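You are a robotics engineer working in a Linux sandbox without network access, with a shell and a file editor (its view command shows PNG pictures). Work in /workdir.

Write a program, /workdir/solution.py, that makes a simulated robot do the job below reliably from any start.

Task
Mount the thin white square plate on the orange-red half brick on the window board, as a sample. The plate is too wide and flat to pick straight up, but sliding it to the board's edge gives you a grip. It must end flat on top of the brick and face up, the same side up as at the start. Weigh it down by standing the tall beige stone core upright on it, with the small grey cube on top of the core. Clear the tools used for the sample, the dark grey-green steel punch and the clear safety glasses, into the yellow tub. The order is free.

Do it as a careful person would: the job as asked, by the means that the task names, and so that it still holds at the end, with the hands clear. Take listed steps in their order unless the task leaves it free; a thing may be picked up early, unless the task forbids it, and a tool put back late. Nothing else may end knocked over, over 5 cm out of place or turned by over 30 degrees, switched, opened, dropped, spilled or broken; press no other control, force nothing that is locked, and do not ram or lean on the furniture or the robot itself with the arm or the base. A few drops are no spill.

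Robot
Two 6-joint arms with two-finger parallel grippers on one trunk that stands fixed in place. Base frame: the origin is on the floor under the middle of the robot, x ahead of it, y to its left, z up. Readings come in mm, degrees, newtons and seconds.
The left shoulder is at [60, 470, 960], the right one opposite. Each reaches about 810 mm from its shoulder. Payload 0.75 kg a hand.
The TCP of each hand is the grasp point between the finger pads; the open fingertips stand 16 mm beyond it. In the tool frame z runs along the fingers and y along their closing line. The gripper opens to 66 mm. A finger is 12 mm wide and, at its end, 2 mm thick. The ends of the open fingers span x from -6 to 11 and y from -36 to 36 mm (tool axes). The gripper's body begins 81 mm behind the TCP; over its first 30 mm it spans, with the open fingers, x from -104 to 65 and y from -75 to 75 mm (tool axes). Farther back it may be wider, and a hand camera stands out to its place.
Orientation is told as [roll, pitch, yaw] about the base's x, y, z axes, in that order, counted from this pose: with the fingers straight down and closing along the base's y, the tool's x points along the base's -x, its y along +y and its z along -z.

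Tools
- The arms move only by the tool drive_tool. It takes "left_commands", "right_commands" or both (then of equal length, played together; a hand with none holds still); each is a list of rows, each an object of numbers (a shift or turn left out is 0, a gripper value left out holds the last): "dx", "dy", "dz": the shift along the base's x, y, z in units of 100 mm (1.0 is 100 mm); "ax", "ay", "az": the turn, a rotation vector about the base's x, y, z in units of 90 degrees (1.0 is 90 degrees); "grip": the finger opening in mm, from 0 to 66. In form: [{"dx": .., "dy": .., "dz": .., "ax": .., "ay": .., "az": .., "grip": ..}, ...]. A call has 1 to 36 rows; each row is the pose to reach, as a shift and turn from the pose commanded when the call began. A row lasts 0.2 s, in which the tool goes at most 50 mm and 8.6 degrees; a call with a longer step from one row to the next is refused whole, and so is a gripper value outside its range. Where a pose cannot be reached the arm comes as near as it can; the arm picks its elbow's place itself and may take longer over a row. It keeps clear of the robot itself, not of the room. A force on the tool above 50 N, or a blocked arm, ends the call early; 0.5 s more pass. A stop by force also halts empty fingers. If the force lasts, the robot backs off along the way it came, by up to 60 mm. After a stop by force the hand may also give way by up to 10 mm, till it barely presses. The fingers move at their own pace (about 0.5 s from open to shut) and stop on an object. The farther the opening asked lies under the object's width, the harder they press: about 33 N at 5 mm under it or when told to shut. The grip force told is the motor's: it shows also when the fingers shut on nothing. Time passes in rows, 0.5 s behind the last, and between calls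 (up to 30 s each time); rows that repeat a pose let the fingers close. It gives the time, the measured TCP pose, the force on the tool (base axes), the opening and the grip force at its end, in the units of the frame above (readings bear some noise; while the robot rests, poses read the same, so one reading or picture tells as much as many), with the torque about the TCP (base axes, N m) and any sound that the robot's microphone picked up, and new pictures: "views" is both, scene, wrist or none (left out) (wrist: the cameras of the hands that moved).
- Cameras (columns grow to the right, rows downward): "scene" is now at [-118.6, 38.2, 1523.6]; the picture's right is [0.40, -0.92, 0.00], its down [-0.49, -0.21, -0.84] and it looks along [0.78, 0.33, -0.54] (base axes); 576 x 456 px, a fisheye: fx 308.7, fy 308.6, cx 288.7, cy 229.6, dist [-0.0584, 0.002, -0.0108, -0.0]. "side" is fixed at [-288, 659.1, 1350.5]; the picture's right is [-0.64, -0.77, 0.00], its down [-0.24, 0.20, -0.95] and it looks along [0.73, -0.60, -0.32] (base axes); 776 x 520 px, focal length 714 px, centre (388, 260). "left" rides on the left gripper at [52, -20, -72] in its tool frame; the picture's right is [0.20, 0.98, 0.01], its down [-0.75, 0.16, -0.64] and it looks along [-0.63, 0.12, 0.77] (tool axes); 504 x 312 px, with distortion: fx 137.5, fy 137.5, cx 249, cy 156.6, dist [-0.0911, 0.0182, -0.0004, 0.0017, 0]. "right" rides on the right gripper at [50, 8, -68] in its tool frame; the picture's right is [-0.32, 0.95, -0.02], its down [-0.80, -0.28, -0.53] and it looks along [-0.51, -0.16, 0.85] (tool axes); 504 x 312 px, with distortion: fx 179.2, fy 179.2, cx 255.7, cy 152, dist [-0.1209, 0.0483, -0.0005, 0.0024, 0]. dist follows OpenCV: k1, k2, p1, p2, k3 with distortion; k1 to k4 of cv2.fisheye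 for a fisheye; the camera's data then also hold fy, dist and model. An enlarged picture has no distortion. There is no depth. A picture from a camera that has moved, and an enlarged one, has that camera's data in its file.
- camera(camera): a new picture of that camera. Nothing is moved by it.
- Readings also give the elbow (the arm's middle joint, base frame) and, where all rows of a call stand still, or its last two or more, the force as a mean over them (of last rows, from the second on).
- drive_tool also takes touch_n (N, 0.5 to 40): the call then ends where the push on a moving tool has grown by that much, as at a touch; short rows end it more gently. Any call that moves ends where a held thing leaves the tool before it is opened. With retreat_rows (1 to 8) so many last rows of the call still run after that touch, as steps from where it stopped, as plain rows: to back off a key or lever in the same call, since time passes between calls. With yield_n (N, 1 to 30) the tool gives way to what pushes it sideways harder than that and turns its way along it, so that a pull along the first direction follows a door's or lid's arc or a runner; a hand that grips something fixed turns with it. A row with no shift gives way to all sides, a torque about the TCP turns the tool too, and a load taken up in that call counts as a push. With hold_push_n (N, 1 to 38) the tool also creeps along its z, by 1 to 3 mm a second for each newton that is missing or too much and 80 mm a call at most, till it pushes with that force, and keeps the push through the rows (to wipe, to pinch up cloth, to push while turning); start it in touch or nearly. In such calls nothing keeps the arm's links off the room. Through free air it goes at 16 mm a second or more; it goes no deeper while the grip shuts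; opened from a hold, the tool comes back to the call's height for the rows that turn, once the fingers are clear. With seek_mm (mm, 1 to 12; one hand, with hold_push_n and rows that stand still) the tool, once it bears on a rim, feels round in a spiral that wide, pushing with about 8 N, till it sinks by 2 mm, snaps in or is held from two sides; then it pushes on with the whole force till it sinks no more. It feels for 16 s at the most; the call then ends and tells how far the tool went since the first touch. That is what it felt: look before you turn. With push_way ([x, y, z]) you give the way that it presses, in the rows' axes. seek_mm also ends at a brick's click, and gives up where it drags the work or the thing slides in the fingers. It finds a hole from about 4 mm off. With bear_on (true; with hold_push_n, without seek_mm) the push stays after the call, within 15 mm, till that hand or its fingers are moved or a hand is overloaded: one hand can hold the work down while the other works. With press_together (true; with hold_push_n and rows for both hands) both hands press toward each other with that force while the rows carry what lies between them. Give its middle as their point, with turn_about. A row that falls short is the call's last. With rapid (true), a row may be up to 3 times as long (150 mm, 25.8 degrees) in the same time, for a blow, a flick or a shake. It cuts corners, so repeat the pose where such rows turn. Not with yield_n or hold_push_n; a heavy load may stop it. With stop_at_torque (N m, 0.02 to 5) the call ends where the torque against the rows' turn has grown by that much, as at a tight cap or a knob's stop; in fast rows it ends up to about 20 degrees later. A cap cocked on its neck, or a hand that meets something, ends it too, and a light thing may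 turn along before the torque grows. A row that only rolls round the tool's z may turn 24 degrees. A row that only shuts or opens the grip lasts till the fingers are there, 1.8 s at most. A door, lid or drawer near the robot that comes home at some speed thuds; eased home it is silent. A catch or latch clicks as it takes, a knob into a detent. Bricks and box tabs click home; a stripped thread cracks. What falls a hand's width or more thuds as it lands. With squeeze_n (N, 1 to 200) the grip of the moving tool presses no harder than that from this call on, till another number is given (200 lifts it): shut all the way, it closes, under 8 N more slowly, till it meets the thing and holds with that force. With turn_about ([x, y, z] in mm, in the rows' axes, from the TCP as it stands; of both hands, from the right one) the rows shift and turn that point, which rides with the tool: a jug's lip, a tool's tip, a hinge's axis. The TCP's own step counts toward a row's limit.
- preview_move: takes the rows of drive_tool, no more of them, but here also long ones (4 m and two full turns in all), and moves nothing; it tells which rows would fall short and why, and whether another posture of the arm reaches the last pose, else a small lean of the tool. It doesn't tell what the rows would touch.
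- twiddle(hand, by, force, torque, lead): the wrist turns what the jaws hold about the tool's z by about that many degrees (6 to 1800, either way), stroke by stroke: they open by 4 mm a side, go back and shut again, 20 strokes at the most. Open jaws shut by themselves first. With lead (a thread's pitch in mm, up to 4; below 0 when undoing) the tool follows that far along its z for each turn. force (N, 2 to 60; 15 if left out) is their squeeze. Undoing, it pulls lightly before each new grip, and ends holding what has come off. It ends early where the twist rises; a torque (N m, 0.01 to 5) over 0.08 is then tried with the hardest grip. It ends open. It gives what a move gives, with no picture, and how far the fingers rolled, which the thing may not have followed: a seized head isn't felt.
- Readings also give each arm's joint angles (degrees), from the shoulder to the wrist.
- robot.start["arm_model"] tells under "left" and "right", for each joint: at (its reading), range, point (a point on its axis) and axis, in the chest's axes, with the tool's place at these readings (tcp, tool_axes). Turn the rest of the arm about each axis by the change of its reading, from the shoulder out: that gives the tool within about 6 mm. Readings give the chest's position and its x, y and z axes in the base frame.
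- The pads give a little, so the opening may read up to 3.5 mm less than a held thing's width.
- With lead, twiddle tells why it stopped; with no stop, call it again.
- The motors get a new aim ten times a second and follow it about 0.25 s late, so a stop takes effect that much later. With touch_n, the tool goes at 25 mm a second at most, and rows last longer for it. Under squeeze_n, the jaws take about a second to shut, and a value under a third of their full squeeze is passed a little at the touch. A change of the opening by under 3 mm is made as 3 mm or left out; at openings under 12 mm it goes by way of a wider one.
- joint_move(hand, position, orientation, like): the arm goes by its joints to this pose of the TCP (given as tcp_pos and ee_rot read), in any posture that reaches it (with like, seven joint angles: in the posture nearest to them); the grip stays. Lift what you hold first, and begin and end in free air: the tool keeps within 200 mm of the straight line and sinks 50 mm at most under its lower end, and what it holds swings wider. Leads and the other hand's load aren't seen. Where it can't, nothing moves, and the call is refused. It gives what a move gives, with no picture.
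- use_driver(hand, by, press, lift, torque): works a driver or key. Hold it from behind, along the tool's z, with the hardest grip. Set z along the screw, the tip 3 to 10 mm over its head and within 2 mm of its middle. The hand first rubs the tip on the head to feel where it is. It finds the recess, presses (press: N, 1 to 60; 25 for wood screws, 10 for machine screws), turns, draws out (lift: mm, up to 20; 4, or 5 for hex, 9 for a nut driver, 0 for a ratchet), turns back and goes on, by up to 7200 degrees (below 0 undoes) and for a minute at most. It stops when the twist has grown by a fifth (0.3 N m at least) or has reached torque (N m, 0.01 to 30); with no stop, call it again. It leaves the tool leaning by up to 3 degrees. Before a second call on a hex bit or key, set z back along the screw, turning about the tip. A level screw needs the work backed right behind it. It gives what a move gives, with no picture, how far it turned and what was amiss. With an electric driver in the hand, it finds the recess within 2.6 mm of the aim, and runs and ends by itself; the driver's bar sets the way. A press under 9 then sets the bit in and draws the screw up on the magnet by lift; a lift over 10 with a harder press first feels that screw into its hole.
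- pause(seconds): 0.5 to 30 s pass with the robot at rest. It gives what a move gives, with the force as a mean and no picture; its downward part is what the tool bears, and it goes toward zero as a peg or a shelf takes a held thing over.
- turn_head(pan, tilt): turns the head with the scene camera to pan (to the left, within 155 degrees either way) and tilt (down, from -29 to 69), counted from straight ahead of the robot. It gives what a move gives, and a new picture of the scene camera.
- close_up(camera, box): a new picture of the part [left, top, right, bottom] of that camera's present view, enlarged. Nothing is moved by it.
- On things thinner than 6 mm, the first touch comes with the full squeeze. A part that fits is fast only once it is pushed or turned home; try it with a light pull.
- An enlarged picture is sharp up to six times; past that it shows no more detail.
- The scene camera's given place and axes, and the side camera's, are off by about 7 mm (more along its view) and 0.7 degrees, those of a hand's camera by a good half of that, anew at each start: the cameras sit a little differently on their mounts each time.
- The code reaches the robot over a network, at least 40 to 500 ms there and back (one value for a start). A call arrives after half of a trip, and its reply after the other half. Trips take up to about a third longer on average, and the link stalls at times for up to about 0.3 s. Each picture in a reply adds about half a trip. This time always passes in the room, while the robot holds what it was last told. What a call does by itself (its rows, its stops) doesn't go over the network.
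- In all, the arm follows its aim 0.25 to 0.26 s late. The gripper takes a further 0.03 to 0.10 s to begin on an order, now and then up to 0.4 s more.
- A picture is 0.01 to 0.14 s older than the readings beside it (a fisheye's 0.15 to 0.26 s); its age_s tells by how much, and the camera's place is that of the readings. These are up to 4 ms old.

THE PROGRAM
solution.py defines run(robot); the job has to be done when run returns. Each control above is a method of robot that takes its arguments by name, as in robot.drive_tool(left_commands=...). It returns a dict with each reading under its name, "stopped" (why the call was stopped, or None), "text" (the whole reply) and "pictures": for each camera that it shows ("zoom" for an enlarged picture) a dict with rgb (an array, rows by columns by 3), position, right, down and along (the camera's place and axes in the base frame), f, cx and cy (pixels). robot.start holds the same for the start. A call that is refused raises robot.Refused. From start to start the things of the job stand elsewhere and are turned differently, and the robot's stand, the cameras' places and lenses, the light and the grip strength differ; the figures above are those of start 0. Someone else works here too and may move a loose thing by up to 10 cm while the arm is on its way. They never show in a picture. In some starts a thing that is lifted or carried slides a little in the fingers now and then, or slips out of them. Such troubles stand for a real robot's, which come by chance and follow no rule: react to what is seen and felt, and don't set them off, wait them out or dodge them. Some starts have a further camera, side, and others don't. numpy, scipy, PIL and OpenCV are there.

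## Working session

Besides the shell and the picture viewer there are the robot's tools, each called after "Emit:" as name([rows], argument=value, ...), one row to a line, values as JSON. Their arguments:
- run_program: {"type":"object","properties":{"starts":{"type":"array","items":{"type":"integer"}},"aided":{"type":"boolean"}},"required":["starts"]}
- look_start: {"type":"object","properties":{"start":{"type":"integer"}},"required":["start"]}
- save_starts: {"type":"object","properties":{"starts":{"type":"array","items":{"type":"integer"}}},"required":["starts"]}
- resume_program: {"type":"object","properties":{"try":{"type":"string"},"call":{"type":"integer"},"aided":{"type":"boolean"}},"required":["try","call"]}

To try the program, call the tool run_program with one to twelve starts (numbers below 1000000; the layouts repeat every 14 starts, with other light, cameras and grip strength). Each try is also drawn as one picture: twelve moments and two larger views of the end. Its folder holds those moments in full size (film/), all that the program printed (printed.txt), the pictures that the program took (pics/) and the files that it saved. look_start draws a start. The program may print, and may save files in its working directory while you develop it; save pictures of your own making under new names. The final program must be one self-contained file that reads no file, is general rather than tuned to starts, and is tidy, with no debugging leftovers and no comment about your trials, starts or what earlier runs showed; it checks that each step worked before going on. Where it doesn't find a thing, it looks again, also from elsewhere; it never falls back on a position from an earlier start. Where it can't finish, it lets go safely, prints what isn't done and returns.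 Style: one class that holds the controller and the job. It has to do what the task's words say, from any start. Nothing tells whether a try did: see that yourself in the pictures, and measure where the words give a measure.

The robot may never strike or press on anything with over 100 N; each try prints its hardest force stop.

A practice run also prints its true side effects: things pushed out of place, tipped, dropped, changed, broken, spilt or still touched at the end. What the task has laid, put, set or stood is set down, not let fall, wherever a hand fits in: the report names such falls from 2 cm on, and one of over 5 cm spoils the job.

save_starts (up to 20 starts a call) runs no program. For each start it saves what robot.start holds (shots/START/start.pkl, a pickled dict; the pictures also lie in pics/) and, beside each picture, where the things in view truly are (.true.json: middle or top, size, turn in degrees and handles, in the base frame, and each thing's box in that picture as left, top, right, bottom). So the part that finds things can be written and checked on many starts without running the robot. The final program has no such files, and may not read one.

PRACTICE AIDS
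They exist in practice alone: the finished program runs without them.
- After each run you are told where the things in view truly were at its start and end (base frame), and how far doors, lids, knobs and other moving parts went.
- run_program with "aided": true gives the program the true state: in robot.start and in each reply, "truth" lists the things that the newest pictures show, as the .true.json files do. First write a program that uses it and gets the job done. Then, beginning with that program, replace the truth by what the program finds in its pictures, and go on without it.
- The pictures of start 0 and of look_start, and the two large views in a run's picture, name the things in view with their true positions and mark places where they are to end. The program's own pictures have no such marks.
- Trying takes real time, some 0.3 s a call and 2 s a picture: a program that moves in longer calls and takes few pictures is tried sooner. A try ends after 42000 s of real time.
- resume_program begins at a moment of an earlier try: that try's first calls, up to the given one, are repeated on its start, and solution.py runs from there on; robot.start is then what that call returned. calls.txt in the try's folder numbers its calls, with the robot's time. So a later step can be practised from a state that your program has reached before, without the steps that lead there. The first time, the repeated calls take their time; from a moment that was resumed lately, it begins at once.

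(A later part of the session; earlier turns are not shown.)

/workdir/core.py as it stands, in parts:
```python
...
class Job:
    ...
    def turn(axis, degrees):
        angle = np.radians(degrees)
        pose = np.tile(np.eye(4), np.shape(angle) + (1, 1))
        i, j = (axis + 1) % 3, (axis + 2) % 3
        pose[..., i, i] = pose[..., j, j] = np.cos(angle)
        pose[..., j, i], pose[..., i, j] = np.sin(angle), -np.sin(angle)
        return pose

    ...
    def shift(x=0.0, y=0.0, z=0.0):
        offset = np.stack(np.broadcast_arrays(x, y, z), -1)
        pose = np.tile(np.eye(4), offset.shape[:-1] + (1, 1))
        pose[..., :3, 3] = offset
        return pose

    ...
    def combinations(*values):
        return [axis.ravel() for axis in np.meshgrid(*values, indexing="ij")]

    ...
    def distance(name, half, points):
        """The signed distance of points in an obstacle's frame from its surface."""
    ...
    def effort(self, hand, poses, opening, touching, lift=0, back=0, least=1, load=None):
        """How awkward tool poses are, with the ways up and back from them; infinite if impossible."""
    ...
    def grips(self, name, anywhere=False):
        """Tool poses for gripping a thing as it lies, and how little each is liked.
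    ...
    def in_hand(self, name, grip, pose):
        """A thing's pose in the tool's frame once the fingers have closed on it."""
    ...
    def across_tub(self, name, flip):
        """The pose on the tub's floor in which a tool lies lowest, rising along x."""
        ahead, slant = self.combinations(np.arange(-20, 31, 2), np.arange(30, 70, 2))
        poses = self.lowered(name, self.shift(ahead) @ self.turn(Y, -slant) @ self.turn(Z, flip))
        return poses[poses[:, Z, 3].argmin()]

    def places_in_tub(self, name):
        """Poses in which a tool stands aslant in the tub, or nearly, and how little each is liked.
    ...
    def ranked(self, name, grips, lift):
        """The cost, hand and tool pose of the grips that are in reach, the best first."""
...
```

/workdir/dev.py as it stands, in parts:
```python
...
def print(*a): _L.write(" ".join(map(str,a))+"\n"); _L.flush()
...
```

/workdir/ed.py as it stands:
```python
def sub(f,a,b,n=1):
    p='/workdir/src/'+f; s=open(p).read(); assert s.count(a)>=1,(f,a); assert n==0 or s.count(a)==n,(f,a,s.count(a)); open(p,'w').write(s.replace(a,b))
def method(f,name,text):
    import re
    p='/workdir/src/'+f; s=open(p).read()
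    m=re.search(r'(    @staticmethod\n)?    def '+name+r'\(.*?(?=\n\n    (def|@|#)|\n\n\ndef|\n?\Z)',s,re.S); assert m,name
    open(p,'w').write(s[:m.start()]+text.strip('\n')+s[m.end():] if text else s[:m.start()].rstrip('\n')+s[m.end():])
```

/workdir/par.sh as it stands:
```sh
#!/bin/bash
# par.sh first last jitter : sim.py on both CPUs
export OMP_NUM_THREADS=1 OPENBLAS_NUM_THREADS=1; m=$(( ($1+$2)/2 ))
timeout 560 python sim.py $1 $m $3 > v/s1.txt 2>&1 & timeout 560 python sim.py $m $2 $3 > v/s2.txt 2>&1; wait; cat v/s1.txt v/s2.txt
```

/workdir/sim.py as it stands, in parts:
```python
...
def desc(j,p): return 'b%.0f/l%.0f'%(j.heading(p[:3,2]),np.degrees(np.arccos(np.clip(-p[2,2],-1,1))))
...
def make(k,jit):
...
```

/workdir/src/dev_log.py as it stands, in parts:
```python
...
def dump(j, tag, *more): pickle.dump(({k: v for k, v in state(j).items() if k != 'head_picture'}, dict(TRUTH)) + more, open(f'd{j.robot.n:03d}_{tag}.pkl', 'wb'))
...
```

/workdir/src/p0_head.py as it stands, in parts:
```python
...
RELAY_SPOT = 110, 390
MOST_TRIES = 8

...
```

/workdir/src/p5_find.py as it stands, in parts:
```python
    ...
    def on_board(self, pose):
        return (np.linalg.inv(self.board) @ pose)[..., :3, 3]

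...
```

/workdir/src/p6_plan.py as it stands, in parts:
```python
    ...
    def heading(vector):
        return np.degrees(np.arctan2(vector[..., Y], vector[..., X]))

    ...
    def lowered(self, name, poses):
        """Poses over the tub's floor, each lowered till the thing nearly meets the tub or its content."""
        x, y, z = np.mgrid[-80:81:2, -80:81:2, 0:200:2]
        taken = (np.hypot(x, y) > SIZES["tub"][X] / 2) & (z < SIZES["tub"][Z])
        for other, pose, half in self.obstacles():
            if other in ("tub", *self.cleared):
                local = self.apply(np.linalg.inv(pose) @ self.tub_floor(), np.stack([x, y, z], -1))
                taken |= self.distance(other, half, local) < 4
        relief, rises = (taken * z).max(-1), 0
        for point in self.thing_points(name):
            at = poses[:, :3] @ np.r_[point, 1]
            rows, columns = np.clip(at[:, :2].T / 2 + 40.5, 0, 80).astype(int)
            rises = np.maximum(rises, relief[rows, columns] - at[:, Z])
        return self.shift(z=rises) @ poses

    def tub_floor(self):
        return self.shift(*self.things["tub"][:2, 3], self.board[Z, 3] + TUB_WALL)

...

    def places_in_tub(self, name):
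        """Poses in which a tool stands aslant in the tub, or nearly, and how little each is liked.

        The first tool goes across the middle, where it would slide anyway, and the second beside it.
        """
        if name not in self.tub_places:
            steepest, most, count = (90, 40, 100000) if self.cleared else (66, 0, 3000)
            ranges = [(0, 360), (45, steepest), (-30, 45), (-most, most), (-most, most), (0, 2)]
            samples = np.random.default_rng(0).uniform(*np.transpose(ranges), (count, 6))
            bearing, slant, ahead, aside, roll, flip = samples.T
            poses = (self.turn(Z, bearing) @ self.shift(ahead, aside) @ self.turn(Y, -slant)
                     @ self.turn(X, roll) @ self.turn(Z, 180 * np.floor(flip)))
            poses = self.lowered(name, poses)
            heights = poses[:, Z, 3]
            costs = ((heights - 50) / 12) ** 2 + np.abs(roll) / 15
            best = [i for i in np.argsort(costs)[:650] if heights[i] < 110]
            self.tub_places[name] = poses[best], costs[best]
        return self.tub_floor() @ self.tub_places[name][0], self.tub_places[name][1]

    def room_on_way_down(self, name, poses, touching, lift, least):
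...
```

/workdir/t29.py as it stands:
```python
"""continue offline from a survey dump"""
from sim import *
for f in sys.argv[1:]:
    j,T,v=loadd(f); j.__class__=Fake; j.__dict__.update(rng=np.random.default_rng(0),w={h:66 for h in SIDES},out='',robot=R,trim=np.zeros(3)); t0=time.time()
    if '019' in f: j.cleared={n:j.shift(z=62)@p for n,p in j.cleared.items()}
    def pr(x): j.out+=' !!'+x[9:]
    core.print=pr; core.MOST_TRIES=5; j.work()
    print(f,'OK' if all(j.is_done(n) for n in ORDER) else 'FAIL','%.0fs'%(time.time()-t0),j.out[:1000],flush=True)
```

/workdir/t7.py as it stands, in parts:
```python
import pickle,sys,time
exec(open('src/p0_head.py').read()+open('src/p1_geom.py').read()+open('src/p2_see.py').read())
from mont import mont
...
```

```bash
cd /workdir && cat > t28.py <<'EOF'
from sim import *
for k in (1,2,8):
    tag,j=make(k,0); j.cleared['punch']=j.turn(Z,50)@j.across_tub('punch',0); del j.things['punch']
    P,c=j.places_in_tub('glasses'); z=j.on_board(P)[:,2]; print(len(P),np.percentile(z,[0,2,10,50,100]),np.percentile(np.abs(np.degrees(np.arcsin(P[:,2,0]))),[0,10,50,90,100]))
    for cost,h,g in j.ranked('glasses',j.grips('glasses'),40)[:40:3]:
        ih=j.in_hand('glasses',g,j.things['glasses']); e=j.effort(h,P@np.linalg.inv(ih),51,('board','glasses'),145); ok=np.isfinite(e)
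        if ok.any(): print('  ',h,desc(j,g),'%.0f'%cost,ok.sum(),np.sort(z[ok])[:4])
EOF
python t28.py
```

```text
3 [109.  109.1 109.5 111.5 112.7] [81.1 81.6 83.8 85.3 85.7]
   left b-84/l30 4 2 [109.  112.7]
   left b-84/l25 5 2 [109.  112.7]
   left b-84/l20 5 2 [109.  112.7]
   left b-84/l15 6 1 [112.7]
   left b96/l10 7 1 [111.5]
   left b-84/l5 7 2 [109.  112.7]
   left b96/l5 8 1 [111.5]
3 [109.  109.1 109.5 111.5 112.7] [81.1 81.6 83.8 85.3 85.7]
   left b80/l30 5 1 [111.5]
   left b80/l25 5 1 [111.5]
   left b80/l20 6 1 [111.5]
   left b80/l15 6 1 [111.5]
   left b80/l35 7 1 [111.5]
   left b80/l10 7 1 [111.5]
   left b80/l35 7 1 [111.5]
3 [109.  109.1 109.5 111.5 112.7] [81.1 81.6 83.8 85.3 85.7]
   left b93/l30 4 2 [109.  112.7]
   left b93/l25 5 2 [109.  112.7]
   left b93/l15 6 1 [112.7]
   left b-87/l15 6 1 [111.5]
   left b-87/l10 7 1 [111.5]
   left b-87/l20 7 1 [111.5]
```

```bash
cd /workdir && cat > /tmp/e.py <<'EOF'
from ed import *
method('p6_plan.py','places_in_tub','''
    def places_in_tub(self, name):
        """Poses in which a tool stands aslant in the tub, or nearly, and how little each is liked.

        The first tool goes across the middle, where it would slide anyway, and the second beside it.
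        """
        if name not in self.tub_places:
            choices = np.arange(0, 360, 10), np.arange(48, 67, 3), np.arange(0, 40, 4), 0, 0
            for first in self.cleared.values():
                choices = (self.heading(first[:, X]) + np.array([0, 180]), np.arange(50, 91, 5),
                           (-10, 0, 10), np.r_[-45:-30:2, 0, 31:46:2], np.arange(0, 360, 90))
            bearing, slant, ahead, aside, roll, flip = self.combinations(*choices, (0, 180))
            poses = self.lowered(name, self.turn(Z, bearing) @ self.shift(ahead, aside)
                                 @ self.turn(Y, -slant) @ self.turn(X, roll) @ self.turn(Z, flip))
            poses = poses[np.argsort(poses[:, Z, 3])[:900]]
            self.tub_places[name] = poses[poses[:, Z, 3] < 115]
        poses = self.tub_places[name]
        return self.tub_floor() @ poses, ((poses[:, Z, 3] - 50) / 12) ** 2
''')
sub('p6_plan.py','self.distance(other, half, local) < 4','self.distance(other, half, local) < 3')
sub('p0_head.py','MOST_TRIES = 8','MOST_TRIES = 10')
EOF
PYTHONPATH=/workdir python /tmp/e.py && ./build.sh full.py && python t28.py
```

```text
268 [ 82.7  82.7  89.  102.8 117.2] [50. 75. 85. 90. 90.]
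   left b-84/l30 4 41 [88.4 89.  89.  89. ]
   left b-84/l25 5 36 [89. 89. 89. 89.]
   left b-84/l20 5 37 [89. 89. 89. 89.]
   left b-84/l25 6 1 [117.2]
   left b-84/l20 6 1 [117.2]
   left b-84/l15 6 21 [95.1 96.4 97.  97. ]
   left b-84/l15 6 1 [117.2]
   left b96/l10 7 12 [96.4 97.  97.  98.4]
   left b-84/l5 7 19 [ 97.8 101.8 102.7 102.7]
   left b96/l5 8 8 [102.7 108.7 111.1 111.1]
268 [ 82.7  82.7  89.  102.8 117.2] [50. 75. 85. 90. 90.]
   left b80/l30 5 44 [88.4 89.  89.  89. ]
   left b80/l25 5 38 [89. 89. 89. 89.]
   left b80/l20 6 38 [89. 89. 89. 89.]
   left b80/l20 6 1 [117.2]
   left b80/l15 6 22 [95.1 96.4 97.  97. ]
   left b80/l15 6 1 [117.2]
   left b80/l35 7 42 [83.3 88.4 89.  89. ]
   left b-100/l10 7 2 [114.5 117.2]
   left b80/l10 7 25 [96.4 96.4 97.  97. ]
   left b80/l35 7 38 [83.3 89.  89.  89. ]
   left b-100/l5 7 3 [115.  115.  117.2]
   left b80/l0 8 8 [101.8 107.8 108.7 113.1]
268 [ 82.7  82.7  89.  102.8 117.2] [50. 75. 85. 90. 90.]
   left b93/l30 4 37 [89. 89. 89. 89.]
   left b93/l25 5 40 [89. 89. 89. 89.]
   left b-87/l25 6 1 [117.2]
   left b93/l20 6 1 [117.2]
   left b93/l15 6 17 [95.1 96.4 97.  97. ]
   left b-87/l15 6 17 [95.1 96.4 97.  97. ]
   left b-87/l15 6 1 [117.2]
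   left b-87/l10 7 26 [96.4 96.4 97.  97. ]
   left b-87/l20 7 38 [89. 89. 89. 89.]
   left b93/l5 7 6 [102.7 108.7 114.5 115. ]
```

```bash
cd /workdir
./par.sh 0 6 1 | cut -c1-40
```

```text
0 L3 OK 44s  | SLIDE | pun l b88/l30  e1
1 L14 OK 50s  | pun l b-84/l35 f-glasses
2 L15 OK 28s  | SLIDE | pun l b-95/l15 f
3 L16 OK 51s  | pun l b71/l25  e55 G10.1
4 L18 OK 70s  | pun l b118/l15  e49 G10.
5 L19 OK 81s  | SLIDE | pun r b90/l30 f-
```

Emit:
run_program(starts=[14,17,18,20,21,23,24,27], aided=true)

```text
start 14: the program ran to its end; ended at 872 s after 365 calls; force stops 0; side effects: none; picture: runs/022_start14/film.png
truly, at the start (base frame, mm): safety glasses middle [344.0, 154.0, 880.0], turned 96.0 degrees; rinsing tub middle [445.0, 423.0, 926.0], turned 28.0 degrees; masonry punch middle [404.0, 220.0, 871.0], turned -83.0 degrees; blank face plate middle [518.0, 65.0, 865.0], turned -113.0 degrees; half brick middle [387.0, -49.0, 892.0], turned 11.0 degrees; stone core middle [559.0, -54.0, 933.0], turned 47.0 degrees; cement mortar cube middle [481.0, 289.0, 881.0], turned 73.0 degrees; yellow card middle [314.0, 513.0, 862.0], its own corners [[286.0, 537.0, 861.0], [293.0, 483.0, 861.0], [342.0, 489.0, 861.0], [336.0, 543.0, 861.0]], 100% lying open
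truly, at the end (base frame, mm): safety glasses middle [423.0, 397.0, 931.0], turned -57.0 degrees; rinsing tub middle [444.0, 423.0, 926.0], turned 28.0 degrees; masonry punch middle [448.0, 419.0, 935.0], turned -40.0 degrees; blank face plate middle [393.0, -45.0, 927.0], turned -130.0 degrees; half brick middle [388.0, -48.0, 892.0], turned 11.0 degrees; stone core middle [392.0, -49.0, 1004.0], turned 10.0 degrees; cement mortar cube middle [390.0, -49.0, 1097.0], turned -58.0 degrees; yellow card middle [314.0, 513.0, 862.0], its own corners [[286.0, 537.0, 861.0], [293.0, 483.0, 861.0], [342.0, 489.0, 861.0], [336.0, 543.0, 861.0]], 100% lying open; laser level power button middle [317.0, 666.0, 903.0], slid to -0.0 (shut 0.0, open 3.0); laser level middle [384.0, 657.0, 981.0], turned -97.0 degrees; offcut of red cord middle [323.0, 763.0, 866.0]
truly, parts that move: laser level head turns from 0 (shut) to 360 (open) degrees: 0 at the start, 0 to 0 on the way, 0 at the end; laser level power button slides from 0 (shut) to 3 (open) mm: -0 at the start, -0 to -0 on the way, -0 at the end; front window right casement turns from 0 (shut) to 75 (open) degrees: 0 at the start, 0 to 0 on the way, 0 at the end; front window left casement turns from 0 (shut) to 75 (open) degrees: 0 at the start, 0 to 0 on the way, 0 at the end
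Setback: the left arm was stopped: stopped in row 6 (left hand): the held thing left the tool; the commanded pose is now the measured one
The job is done.

start 17: the program ran to its end; ended at 1093 s after 360 calls; force stops 0; side effects: none; picture: runs/022_start17/film.png
truly, at the start (base frame, mm): safety glasses middle [314.0, 172.0, 893.0], turned 91.0 degrees; rinsing tub middle [406.0, 395.0, 939.0], turned 3.0 degrees; masonry punch middle [371.0, 212.0, 884.0], turned 87.0 degrees; blank face plate middle [327.0, 18.0, 878.0], turned -112.0 degrees; half brick middle [294.0, -121.0, 905.0], turned 82.0 degrees; stone core middle [448.0, -110.0, 946.0], turned 95.0 degrees; cement mortar cube middle [483.0, 123.0, 894.0], turned 103.0 degrees; long batten middle [182.0, -1026.0, 987.0], turned -92.0 degrees
truly, at the end (base frame, mm): safety glasses middle [449.0, 380.0, 944.0], turned -141.0 degrees; rinsing tub middle [419.0, 395.0, 939.0], turned 4.0 degrees; masonry punch middle [423.0, 399.0, 947.0], turned 52.0 degrees; blank face plate middle [294.0, -120.0, 940.0], turned -139.0 degrees; half brick middle [294.0, -121.0, 905.0], turned 82.0 degrees; stone core middle [293.0, -121.0, 1017.0], turned 98.0 degrees; cement mortar cube middle [293.0, -119.0, 1110.0], turned 20.0 degrees; laser level head middle [419.0, 606.0, 1029.0], turned to 0.0 degrees (shut 0.0, open 360.0); yellow card middle [324.0, 476.0, 875.0], its own corners [[300.0, 504.0, 874.0], [298.0, 449.0, 874.0], [347.0, 447.0, 874.0], [350.0, 502.0, 874.0]], 100% lying open; laser level middle [415.0, 607.0, 994.0], turned -106.0 degrees; scrap of red barrier tape middle [392.0, -212.0, 879.0], its own corners [[312.0, -204.0, 874.0], [323.0, -254.0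, 878.0], [472.0, -222.0, 876.0], [462.0, -173.0, 874.0]], 81% lying open; offcut of red cord middle [423.0, 703.0, 879.0]
truly, parts that move: laser level head turns from 0 (shut) to 360 (open) degrees: 0 at the start, 0 to 0 on the way, 0 at the end; laser level power button slides from 0 (shut) to 3 (open) mm: -0 at the start, -0 to -0 on the way, -0 at the end; front window left casement turns from 0 (shut) to 75 (open) degrees: 0 at the start, 0 to 0 on the way, 0 at the end; front window right casement turns from 0 (shut) to 75 (open) degrees: 0 at the start, 0 to 0 on the way, 0 at the end
Setback: lost sight of the plate
The job is done.

start 18: the program ran to its end; ended at 1017 s after 372 calls; force stops 0; side effects: none; picture: runs/022_start18/film.png
truly, at the start (base frame, mm): safety glasses middle [393.0, 236.0, 892.0], turned 96.0 degrees; rinsing tub middle [518.0, 343.0, 938.0], turned -98.0 degrees; masonry punch middle [466.0, 181.0, 883.0], turned -71.0 degrees; blank face plate middle [457.0, 22.0, 877.0], turned 90.0 degrees; half brick middle [387.0, -102.0, 904.0], turned -87.0 degrees; stone core middle [505.0, -76.0, 945.0], turned 25.0 degrees; cement mortar cube middle [561.0, 205.0, 893.0], turned -90.0 degrees; long batten middle [272.0, -1017.0, 985.0], turned -92.0 degrees; yellow card middle [402.0, 485.0, 874.0], its own corners [[378.0, 513.0, 873.0], [376.0, 458.0, 873.0], [426.0, 457.0, 873.0], [428.0, 512.0, 873.0]], 100% lying open
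truly, at the end (base frame, mm): safety glasses middle [537.0, 307.0, 943.0], turned 173.0 degrees; rinsing tub middle [523.0, 338.0, 938.0], turned -93.0 degrees; masonry punch middle [532.0, 344.0, 949.0], turned -146.0 degrees; blank face plate middle [389.0, -99.0, 939.0], turned 59.0 degrees; half brick middle [387.0, -102.0, 904.0], turned -87.0 degrees; stone core middle [387.0, -101.0, 1016.0], turned -14.0 degrees; cement mortar cube middle [381.0, -100.0, 1109.0], turned -141.0 degrees; yellow card middle [402.0, 485.0, 874.0], its own corners [[378.0, 513.0, 873.0], [376.0, 458.0, 873.0], [426.0, 457.0, 873.0], [428.0, 512.0, 873.0]], 100% lying open; laser level power button middle [427.0, 636.0, 915.0], slid to -0.0 (shut 0.0, open 3.0); laser level middle [492.0, 617.0, 993.0], turned -106.0 degrees
truly, parts that move: laser level head turns from 0 (shut) to 360 (open) degrees: 0 at the start, 0 to 0 on the way, 0 at the end; laser level power button slides from 0 (shut) to 3 (open) mm: -0 at the start, -0 to -0 on the way, -0 at the end; front window left casement turns from 0 (shut) to 75 (open) degrees: 0 at the start, 0 to 0 on the way, 0 at the end; front window right casement turns from 0 (shut) to 75 (open) degrees: 0 at the start, 0 to 0 on the way, 0 at the end
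Setback: someone has moved the punch
The job is done.

start 20: the program ran to its end; ended at 922 s after 346 calls; force stops 0; side effects: none; picture: runs/022_start20/film.png
truly, at the start (base frame, mm): safety glasses middle [286.0, 203.0, 884.0], turned -87.0 degrees; rinsing tub middle [402.0, 402.0, 930.0], turned 82.0 degrees; masonry punch middle [370.0, 221.0, 875.0], turned -82.0 degrees; blank face plate middle [365.0, 51.0, 870.0], turned 76.0 degrees; half brick middle [350.0, -81.0, 896.0], turned -55.0 degrees; stone core middle [477.0, -25.0, 938.0], turned -134.0 degrees; cement mortar cube middle [473.0, 127.0, 885.0], turned -126.0 degrees; long batten middle [302.0, -1007.0, 978.0], turned -85.0 degrees; yellow card middle [260.0, 501.0, 866.0], its own corners [[232.0, 526.0, 865.0], [237.0, 471.0, 865.0], [287.0, 475.0, 865.0], [282.0, 530.0, 865.0]], 100% lying open; front window right casement middle [595.0, 64.0, 1447.0], turned to 0.0 degrees (shut 0.0, open 75.0)
truly, at the end (base frame, mm): safety glasses middle [426.0, 367.0, 935.0], turned 41.0 degrees; rinsing tub middle [407.0, 394.0, 930.0], turned 85.0 degrees; masonry punch middle [409.0, 399.0, 939.0], turned 43.0 degrees; blank face plate middle [350.0, -81.0, 932.0], turned 59.0 degrees; half brick middle [350.0, -81.0, 896.0], turned -55.0 degrees; stone core middle [352.0, -83.0, 1009.0], turned -179.0 degrees; cement mortar cube middle [349.0, -81.0, 1101.0], turned -158.0 degrees; yellow card middle [260.0, 501.0, 866.0], its own corners [[232.0, 526.0, 865.0], [237.0, 471.0, 865.0], [287.0, 475.0, 865.0], [282.0, 530.0, 865.0]], 100% lying open; laser level middle [334.0, 642.0, 986.0], turned -99.0 degrees; laser level power button middle [267.0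, 653.0, 907.0], slid to -0.0 (shut 0.0, open 3.0); offcut of red cord middle [297.0, 759.0, 870.0]
truly, parts that move: front window right casement turns from 0 (shut) to 75 (open) degrees: 0 at the start, 0 to 0 on the way, 0 at the end; laser level head turns from 0 (shut) to 360 (open) degrees: 0 at the start, 0 to 0 on the way, 0 at the end; laser level power button slides from 0 (shut) to 3 (open) mm: -0 at the start, -0 to -0 on the way, -0 at the end; front window left casement turns from 0 (shut) to 75 (open) degrees: 0 at the start, 0 to 0 on the way, 0 at the end
The job is done.

start 21: the program ran to its end; ended at 863 s after 357 calls; force stops 0; side effects: none; picture: runs/022_start21/film.png
truly, at the start (base frame, mm): safety glasses middle [343.0, 227.0, 892.0], turned 74.0 degrees; rinsing tub middle [472.0, 443.0, 938.0], turned -93.0 degrees; masonry punch middle [413.0, 261.0, 883.0], turned -90.0 degrees; blank face plate middle [481.0, 97.0, 878.0], turned 76.0 degrees; half brick middle [342.0, -30.0, 904.0], turned -2.0 degrees; stone core middle [482.0, 6.0, 945.0], turned 104.0 degrees; cement mortar cube middle [528.0, 245.0, 893.0], turned 173.0 degrees; yellow card middle [363.0, 559.0, 874.0], its own corners [[339.0, 588.0, 873.0], [337.0, 533.0, 873.0], [387.0, 531.0, 873.0], [389.0, 586.0, 873.0]], 100% lying open; scrap of red barrier tape middle [434.0, -128.0, 879.0], its own corners [[353.0, -120.0, 873.0], [364.0, -170.0, 877.0], [513.0, -138.0, 875.0], [504.0, -89.0, 873.0]], 81% lying open
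truly, at the end (base frame, mm): safety glasses middle [448.0, 424.0, 943.0], turned 125.0 degrees; rinsing tub middle [473.0, 444.0, 938.0], turned -94.0 degrees; masonry punch middle [478.0, 441.0, 946.0], turned -48.0 degrees; blank face plate middle [341.0, -30.0, 939.0], turned 33.0 degrees; half brick middle [342.0, -30.0, 904.0], turned -2.0 degrees; stone core middle [342.0, -31.0, 1017.0], turned 121.0 degrees; cement mortar cube middle [341.0, -31.0, 1109.0], turned 130.0 degrees; yellow card middle [363.0, 559.0, 874.0], its own corners [[339.0, 588.0, 873.0], [337.0, 533.0, 873.0], [387.0, 531.0, 873.0], [389.0, 586.0, 873.0]], 100% lying open; laser level head middle [458.0, 690.0, 1028.0], turned to 0.0 degrees (shut 0.0, open 360.0); laser level middle [453.0, 691.0, 994.0], turned -106.0 degrees
truly, parts that move: laser level head turns from 0 (shut) to 360 (open) degrees: 0 at the start, 0 to 0 on the way, 0 at the end; laser level power button slides from 0 (shut) to 3 (open) mm: -0 at the start, -0 to -0 on the way, -0 at the end; front window right casement turns from 0 (shut) to 75 (open) degrees: 0 at the start, 0 to 0 on the way, 0 at the end; front window left casement turns from 0 (shut) to 75 (open) degrees: 0 at the start, 0 to 0 on the way, 0 at the end
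Setback: the left arm was stopped: stopped in row 7 (left hand): the held thing left the tool; the commanded pose is now the measured one
The job is done.

start 23: the program ran to its end; ended at 1169 s after 513 calls; force stops 3, the hardest at 50 N; side effects: none; picture: runs/022_start23/film.png
truly, at the start (base frame, mm): safety glasses middle [390.0, 250.0, 887.0], turned -81.0 degrees; rinsing tub middle [466.0, 430.0, 934.0], turned 19.0 degrees; masonry punch middle [451.0, 244.0, 879.0], turned -94.0 degrees; blank face plate middle [432.0, 59.0, 873.0], turned 109.0 degrees; half brick middle [426.0, -73.0, 899.0], turned 6.0 degrees; stone core middle [558.0, 11.0, 941.0], turned 61.0 degrees; cement mortar cube middle [530.0, 188.0, 888.0], turned 104.0 degrees; yellow card middle [363.0, 514.0, 869.0], its own corners [[336.0, 539.0, 869.0], [341.0, 484.0, 869.0], [391.0, 489.0, 869.0], [385.0, 544.0, 869.0]], 100% lying open
truly, at the end (base frame, mm): safety glasses middle [494.0, 400.0, 938.0], turned -5.0 degrees; rinsing tub middle [467.0, 423.0, 934.0], turned 22.0 degrees; masonry punch middle [477.0, 430.0, 945.0], turned -136.0 degrees; blank face plate middle [427.0, -69.0, 935.0], turned 114.0 degrees; half brick middle [426.0, -73.0, 899.0], turned 6.0 degrees; stone core middle [422.0, -74.0, 1012.0], turned 111.0 degrees; cement mortar cube middle [416.0, -71.0, 1105.0], turned 41.0 degrees; yellow card middle [363.0, 514.0, 869.0], its own corners [[336.0, 539.0, 869.0], [341.0, 484.0, 869.0], [391.0, 489.0, 869.0], [385.0, 544.0, 869.0]], 100% lying open; laser level middle [434.0, 657.0, 989.0], turned -98.0 degrees; offcut of red cord middle [368.0, 741.0, 873.0]
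truly, parts that move: laser level head turns from 0 (shut) to 360 (open) degrees: 0 at the start, 0 to 0 on the way, 0 at the end; laser level power button slides from 0 (shut) to 3 (open) mm: -0 at the start, -0 to -0 on the way, -0 at the end; front window right casement turns from 0 (shut) to 75 (open) degrees: 0 at the start, 0 to 0 on the way, 0 at the end; front window left casement turns from 0 (shut) to 75 (open) degrees: 0 at the start, 0 to 0 on the way, 0 at the end
Setback: something has been moved
Setback: the left arm was stopped: stopped in row 3 (left hand): the force on the tool passed its limit at 50 N (the readings are from after the stop); the commanded pose is now the measured one
Setback: the left arm was stopped: stopped in row 2 (left hand): the force on the tool passed its limit at 50 N (the readings are from after the stop); the commanded pose is now the measured one
Setback: the left arm was stopped: stopped in row 4 (left hand): the force on the tool passed its limit at 50 N (the readings are from after the stop); the commanded pose is now the measured one
Setback: the cube can't be set down as it is held
Setback: the cube can't be set down as it is held
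Setback: the cube can't be set down as it is held
The job is done.

start 24: the program ran to its end; ended at 897 s after 329 calls; force stops 0; side effects: none; picture: runs/022_start24/film.png
truly, at the start (base frame, mm): safety glasses middle [352.0, 98.0, 878.0], turned -90.0 degrees; rinsing tub middle [466.0, 304.0, 924.0], turned -167.0 degrees; masonry punch middle [414.0, 131.0, 869.0], turned -84.0 degrees; blank face plate middle [331.0, -41.0, 864.0], turned 158.0 degrees; half brick middle [339.0, -148.0, 890.0], turned 87.0 degrees; stone core middle [456.0, -33.0, 931.0], turned 6.0 degrees; cement mortar cube middle [507.0, 134.0, 879.0], turned -159.0 degrees; scrap of red barrier tape middle [398.0, -256.0, 865.0], its own corners [[318.0, -245.0, 859.0], [327.0, -295.0, 863.0], [477.0, -268.0, 861.0], [469.0, -219.0, 859.0]], 81% lying open; yellow card middle [351.0, 433.0, 860.0], its own corners [[328.0, 463.0, 859.0], [324.0, 408.0, 859.0], [374.0, 404.0, 859.0], [378.0, 459.0, 859.0]], 100% lying open; laser level head middle [451.0, 561.0, 1014.0], turned to 0.0 degrees (shut 0.0, open 360.0); front window right casement middle [615.0, -49.0, 1441.0], turned to 0.0 degrees (shut 0.0, open 75.0)
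truly, at the end (base frame, mm): safety glasses middle [440.0, 331.0, 929.0], turned -123.0 degrees; rinsing tub middle [464.0, 304.0, 924.0], turned -169.0 degrees; masonry punch middle [469.0, 307.0, 933.0], turned 48.0 degrees; blank face plate middle [341.0, -148.0, 926.0], turned 131.0 degrees; half brick middle [340.0, -147.0, 890.0], turned 87.0 degrees; stone core middle [344.0, -148.0, 1003.0], turned -1.0 degrees; cement mortar cube middle [339.0, -144.0, 1095.0], turned 119.0 degrees; yellow card middle [351.0, 433.0, 860.0], its own corners [[328.0, 463.0, 859.0], [324.0, 408.0, 859.0], [374.0, 404.0, 859.0], [378.0, 459.0, 859.0]], 100% lying open; laser level middle [446.0, 562.0, 980.0], turned -108.0 degrees; scrap of red barrier tape middle [398.0, -256.0, 865.0], its own corners [[318.0, -245.0, 859.0], [327.0, -295.0, 863.0], [477.0, -268.0, 861.0], [469.0, -219.0, 859.0]], 81% lying open; offcut of red cord middle [435.0, 664.0, 864.0]
truly, parts that move: laser level head turns from 0 (shut) to 360 (open) degrees: 0 at the start, 0 to 0 on the way, 0 at the end; front window right casement turns from 0 (shut) to 75 (open) degrees: 0 at the start, 0 to 0 on the way, 0 at the end; laser level power button slides from 0 (shut) to 3 (open) mm: -0 at the start, -0 to -0 on the way, -0 at the end; front window left casement turns from 0 (shut) to 75 (open) degrees: 0 at the start, 0 to 0 on the way, 0 at the end
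The job is done.

start 27: the program ran to its end; ended at 1414 s after 506 calls; force stops 0; side effects: half brick was pushed out of place; picture: runs/022_start27/film.png
truly, at the start (base frame, mm): safety glasses middle [353.0, 160.0, 889.0], turned 91.0 degrees; rinsing tub middle [402.0, 403.0, 935.0], turned -94.0 degrees; masonry punch middle [412.0, 207.0, 880.0], turned -90.0 degrees; blank face plate middle [476.0, 84.0, 874.0], turned -138.0 degrees; half brick middle [390.0, -51.0, 901.0], turned -84.0 degrees; stone core middle [543.0, -18.0, 942.0], turned 0.0 degrees; cement mortar cube middle [473.0, 234.0, 890.0], turned 119.0 degrees; yellow card middle [301.0, 510.0, 871.0], its own corners [[273.0, 534.0, 870.0], [279.0, 480.0, 870.0], [329.0, 485.0, 870.0], [323.0, 540.0, 870.0]], 100% lying open; scrap of red barrier tape middle [469.0, -161.0, 875.0], its own corners [[389.0, -164.0, 870.0], [407.0, -212.0, 874.0], [550.0, -159.0, 872.0], [533.0, -112.0, 870.0]], 81% lying open
truly, at the end (base frame, mm): safety glasses middle [424.0, 367.0, 940.0], turned 18.0 degrees; rinsing tub middle [408.0, 398.0, 935.0], turned -93.0 degrees; masonry punch middle [413.0, 401.0, 943.0], turned 33.0 degrees; blank face plate middle [432.0, -54.0, 936.0], turned -146.0 degrees; half brick middle [458.0, -56.0, 901.0], turned -82.0 degrees; stone core middle [446.0, -54.0, 1013.0], turned 3.0 degrees; cement mortar cube middle [439.0, -55.0, 1106.0], turned 110.0 degrees; laser level head middle [377.0, 652.0, 1025.0], turned to 0.0 degrees (shut 0.0, open 360.0); yellow card middle [301.0, 510.0, 871.0], its own corners [[273.0, 534.0, 870.0], [279.0, 480.0, 870.0], [329.0, 485.0, 870.0], [323.0, 540.0, 870.0]], 100% lying open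; laser level middle [372.0, 653.0, 990.0], turned -98.0 degrees; offcut of red cord middle [353.0, 766.0, 875.0]
truly, parts that move: laser level head turns from 0 (shut) to 360 (open) degrees: 0 at the start, 0 to 0 on the way, 0 at the end; laser level power button slides from 0 (shut) to 3 (open) mm: -0 at the start, -0 to -0 on the way, -0 at the end; front window left casement turns from 0 (shut) to 75 (open) degrees: 0 at the start, 0 to 0 on the way, 0 at the end; front window right casement turns from 0 (shut) to 75 (open) degrees: 0 at the start, 0 to 0 on the way, 0 at the end
Setback: the core can't be set down as it is held
Setback: the core can't be set down as it is held
Setback: the core can't be set down as it is held
Setback: the cube can't be set down as it is held
Setback: the cube can't be set down as it is held
Setback: the cube can't be set down as it is held
The job is done.
```

```bash
cd /workdir && ls && wc -l src/*.py && ls runs | tail -20 && cat lg.sh build.sh
```

```text
__pycache__
ba.py
build.sh
core.py
dev.py
e1.py
e2.py
e3.py
e4.py
e5.py
e6.py
e7.py
e8.py
e9.py
ed.py
full.py
kin.py
layouts.pkl
lg.sh
lib.py
mont.py
off.py
par.sh
pics
reg.py
runs
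shots
sim.py
solution.py
src
src_v1
src_v2
start0
summ.py
t1.py
t10.py
t11.py
t12.py
t13.py
t14.py
t15.py
t16.py
t17.py
t18.py
t19.py
t2.py
t20.py
t21.py
t22.py
t23.py
t24.py
t25.py
t26.py
t27.py
t28.py
t29.py
t3.py
t4.py
t5.py
t6.py
t7.py
t8.py
t9.py
v
x1.py
x2.py
   95 src/dev_log.py
  114 src/p0_head.py
  118 src/p1_geom.py
   92 src/p2_see.py
  328 src/p3_move.py
  137 src/p4_calib.py
  279 src/p5_find.py
  330 src/p6_plan.py
  225 src/p7_job.py
 1718 total
018_start17
018_start18
018_start19
018_start20
019_start14
019_start15
019_start17
019_start18
019_start19
019_start20
020_start14
021_start14
022_start14
022_start17
022_start18
022_start20
022_start21
022_start23
022_start24
022_start27
#!/bin/sh
# lg.sh run [start pattern]
sed -n "/${2:-^CAL}/,\$p" /workdir/runs/$1*/log.txt | grep -v '^   [0-9]* t' | grep -v 'fingers [1-9]' | grep -v 'stops so far' | grep -v '^    ->' | grep -v 'drive_tool STOPPED' | cut -c1-${3:-160}
#!/bin/sh
# build.sh           -> final solution.py ; build.sh extra.py... -> dev build
cd /workdir; cat src/p[0-9]_*.py > core.py
if [ $# -gt 0 ]; then cat core.py src/dev_log.py "$@" > solution.py; else cp core.py solution.py; fi
python -m py_compile solution.py
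```

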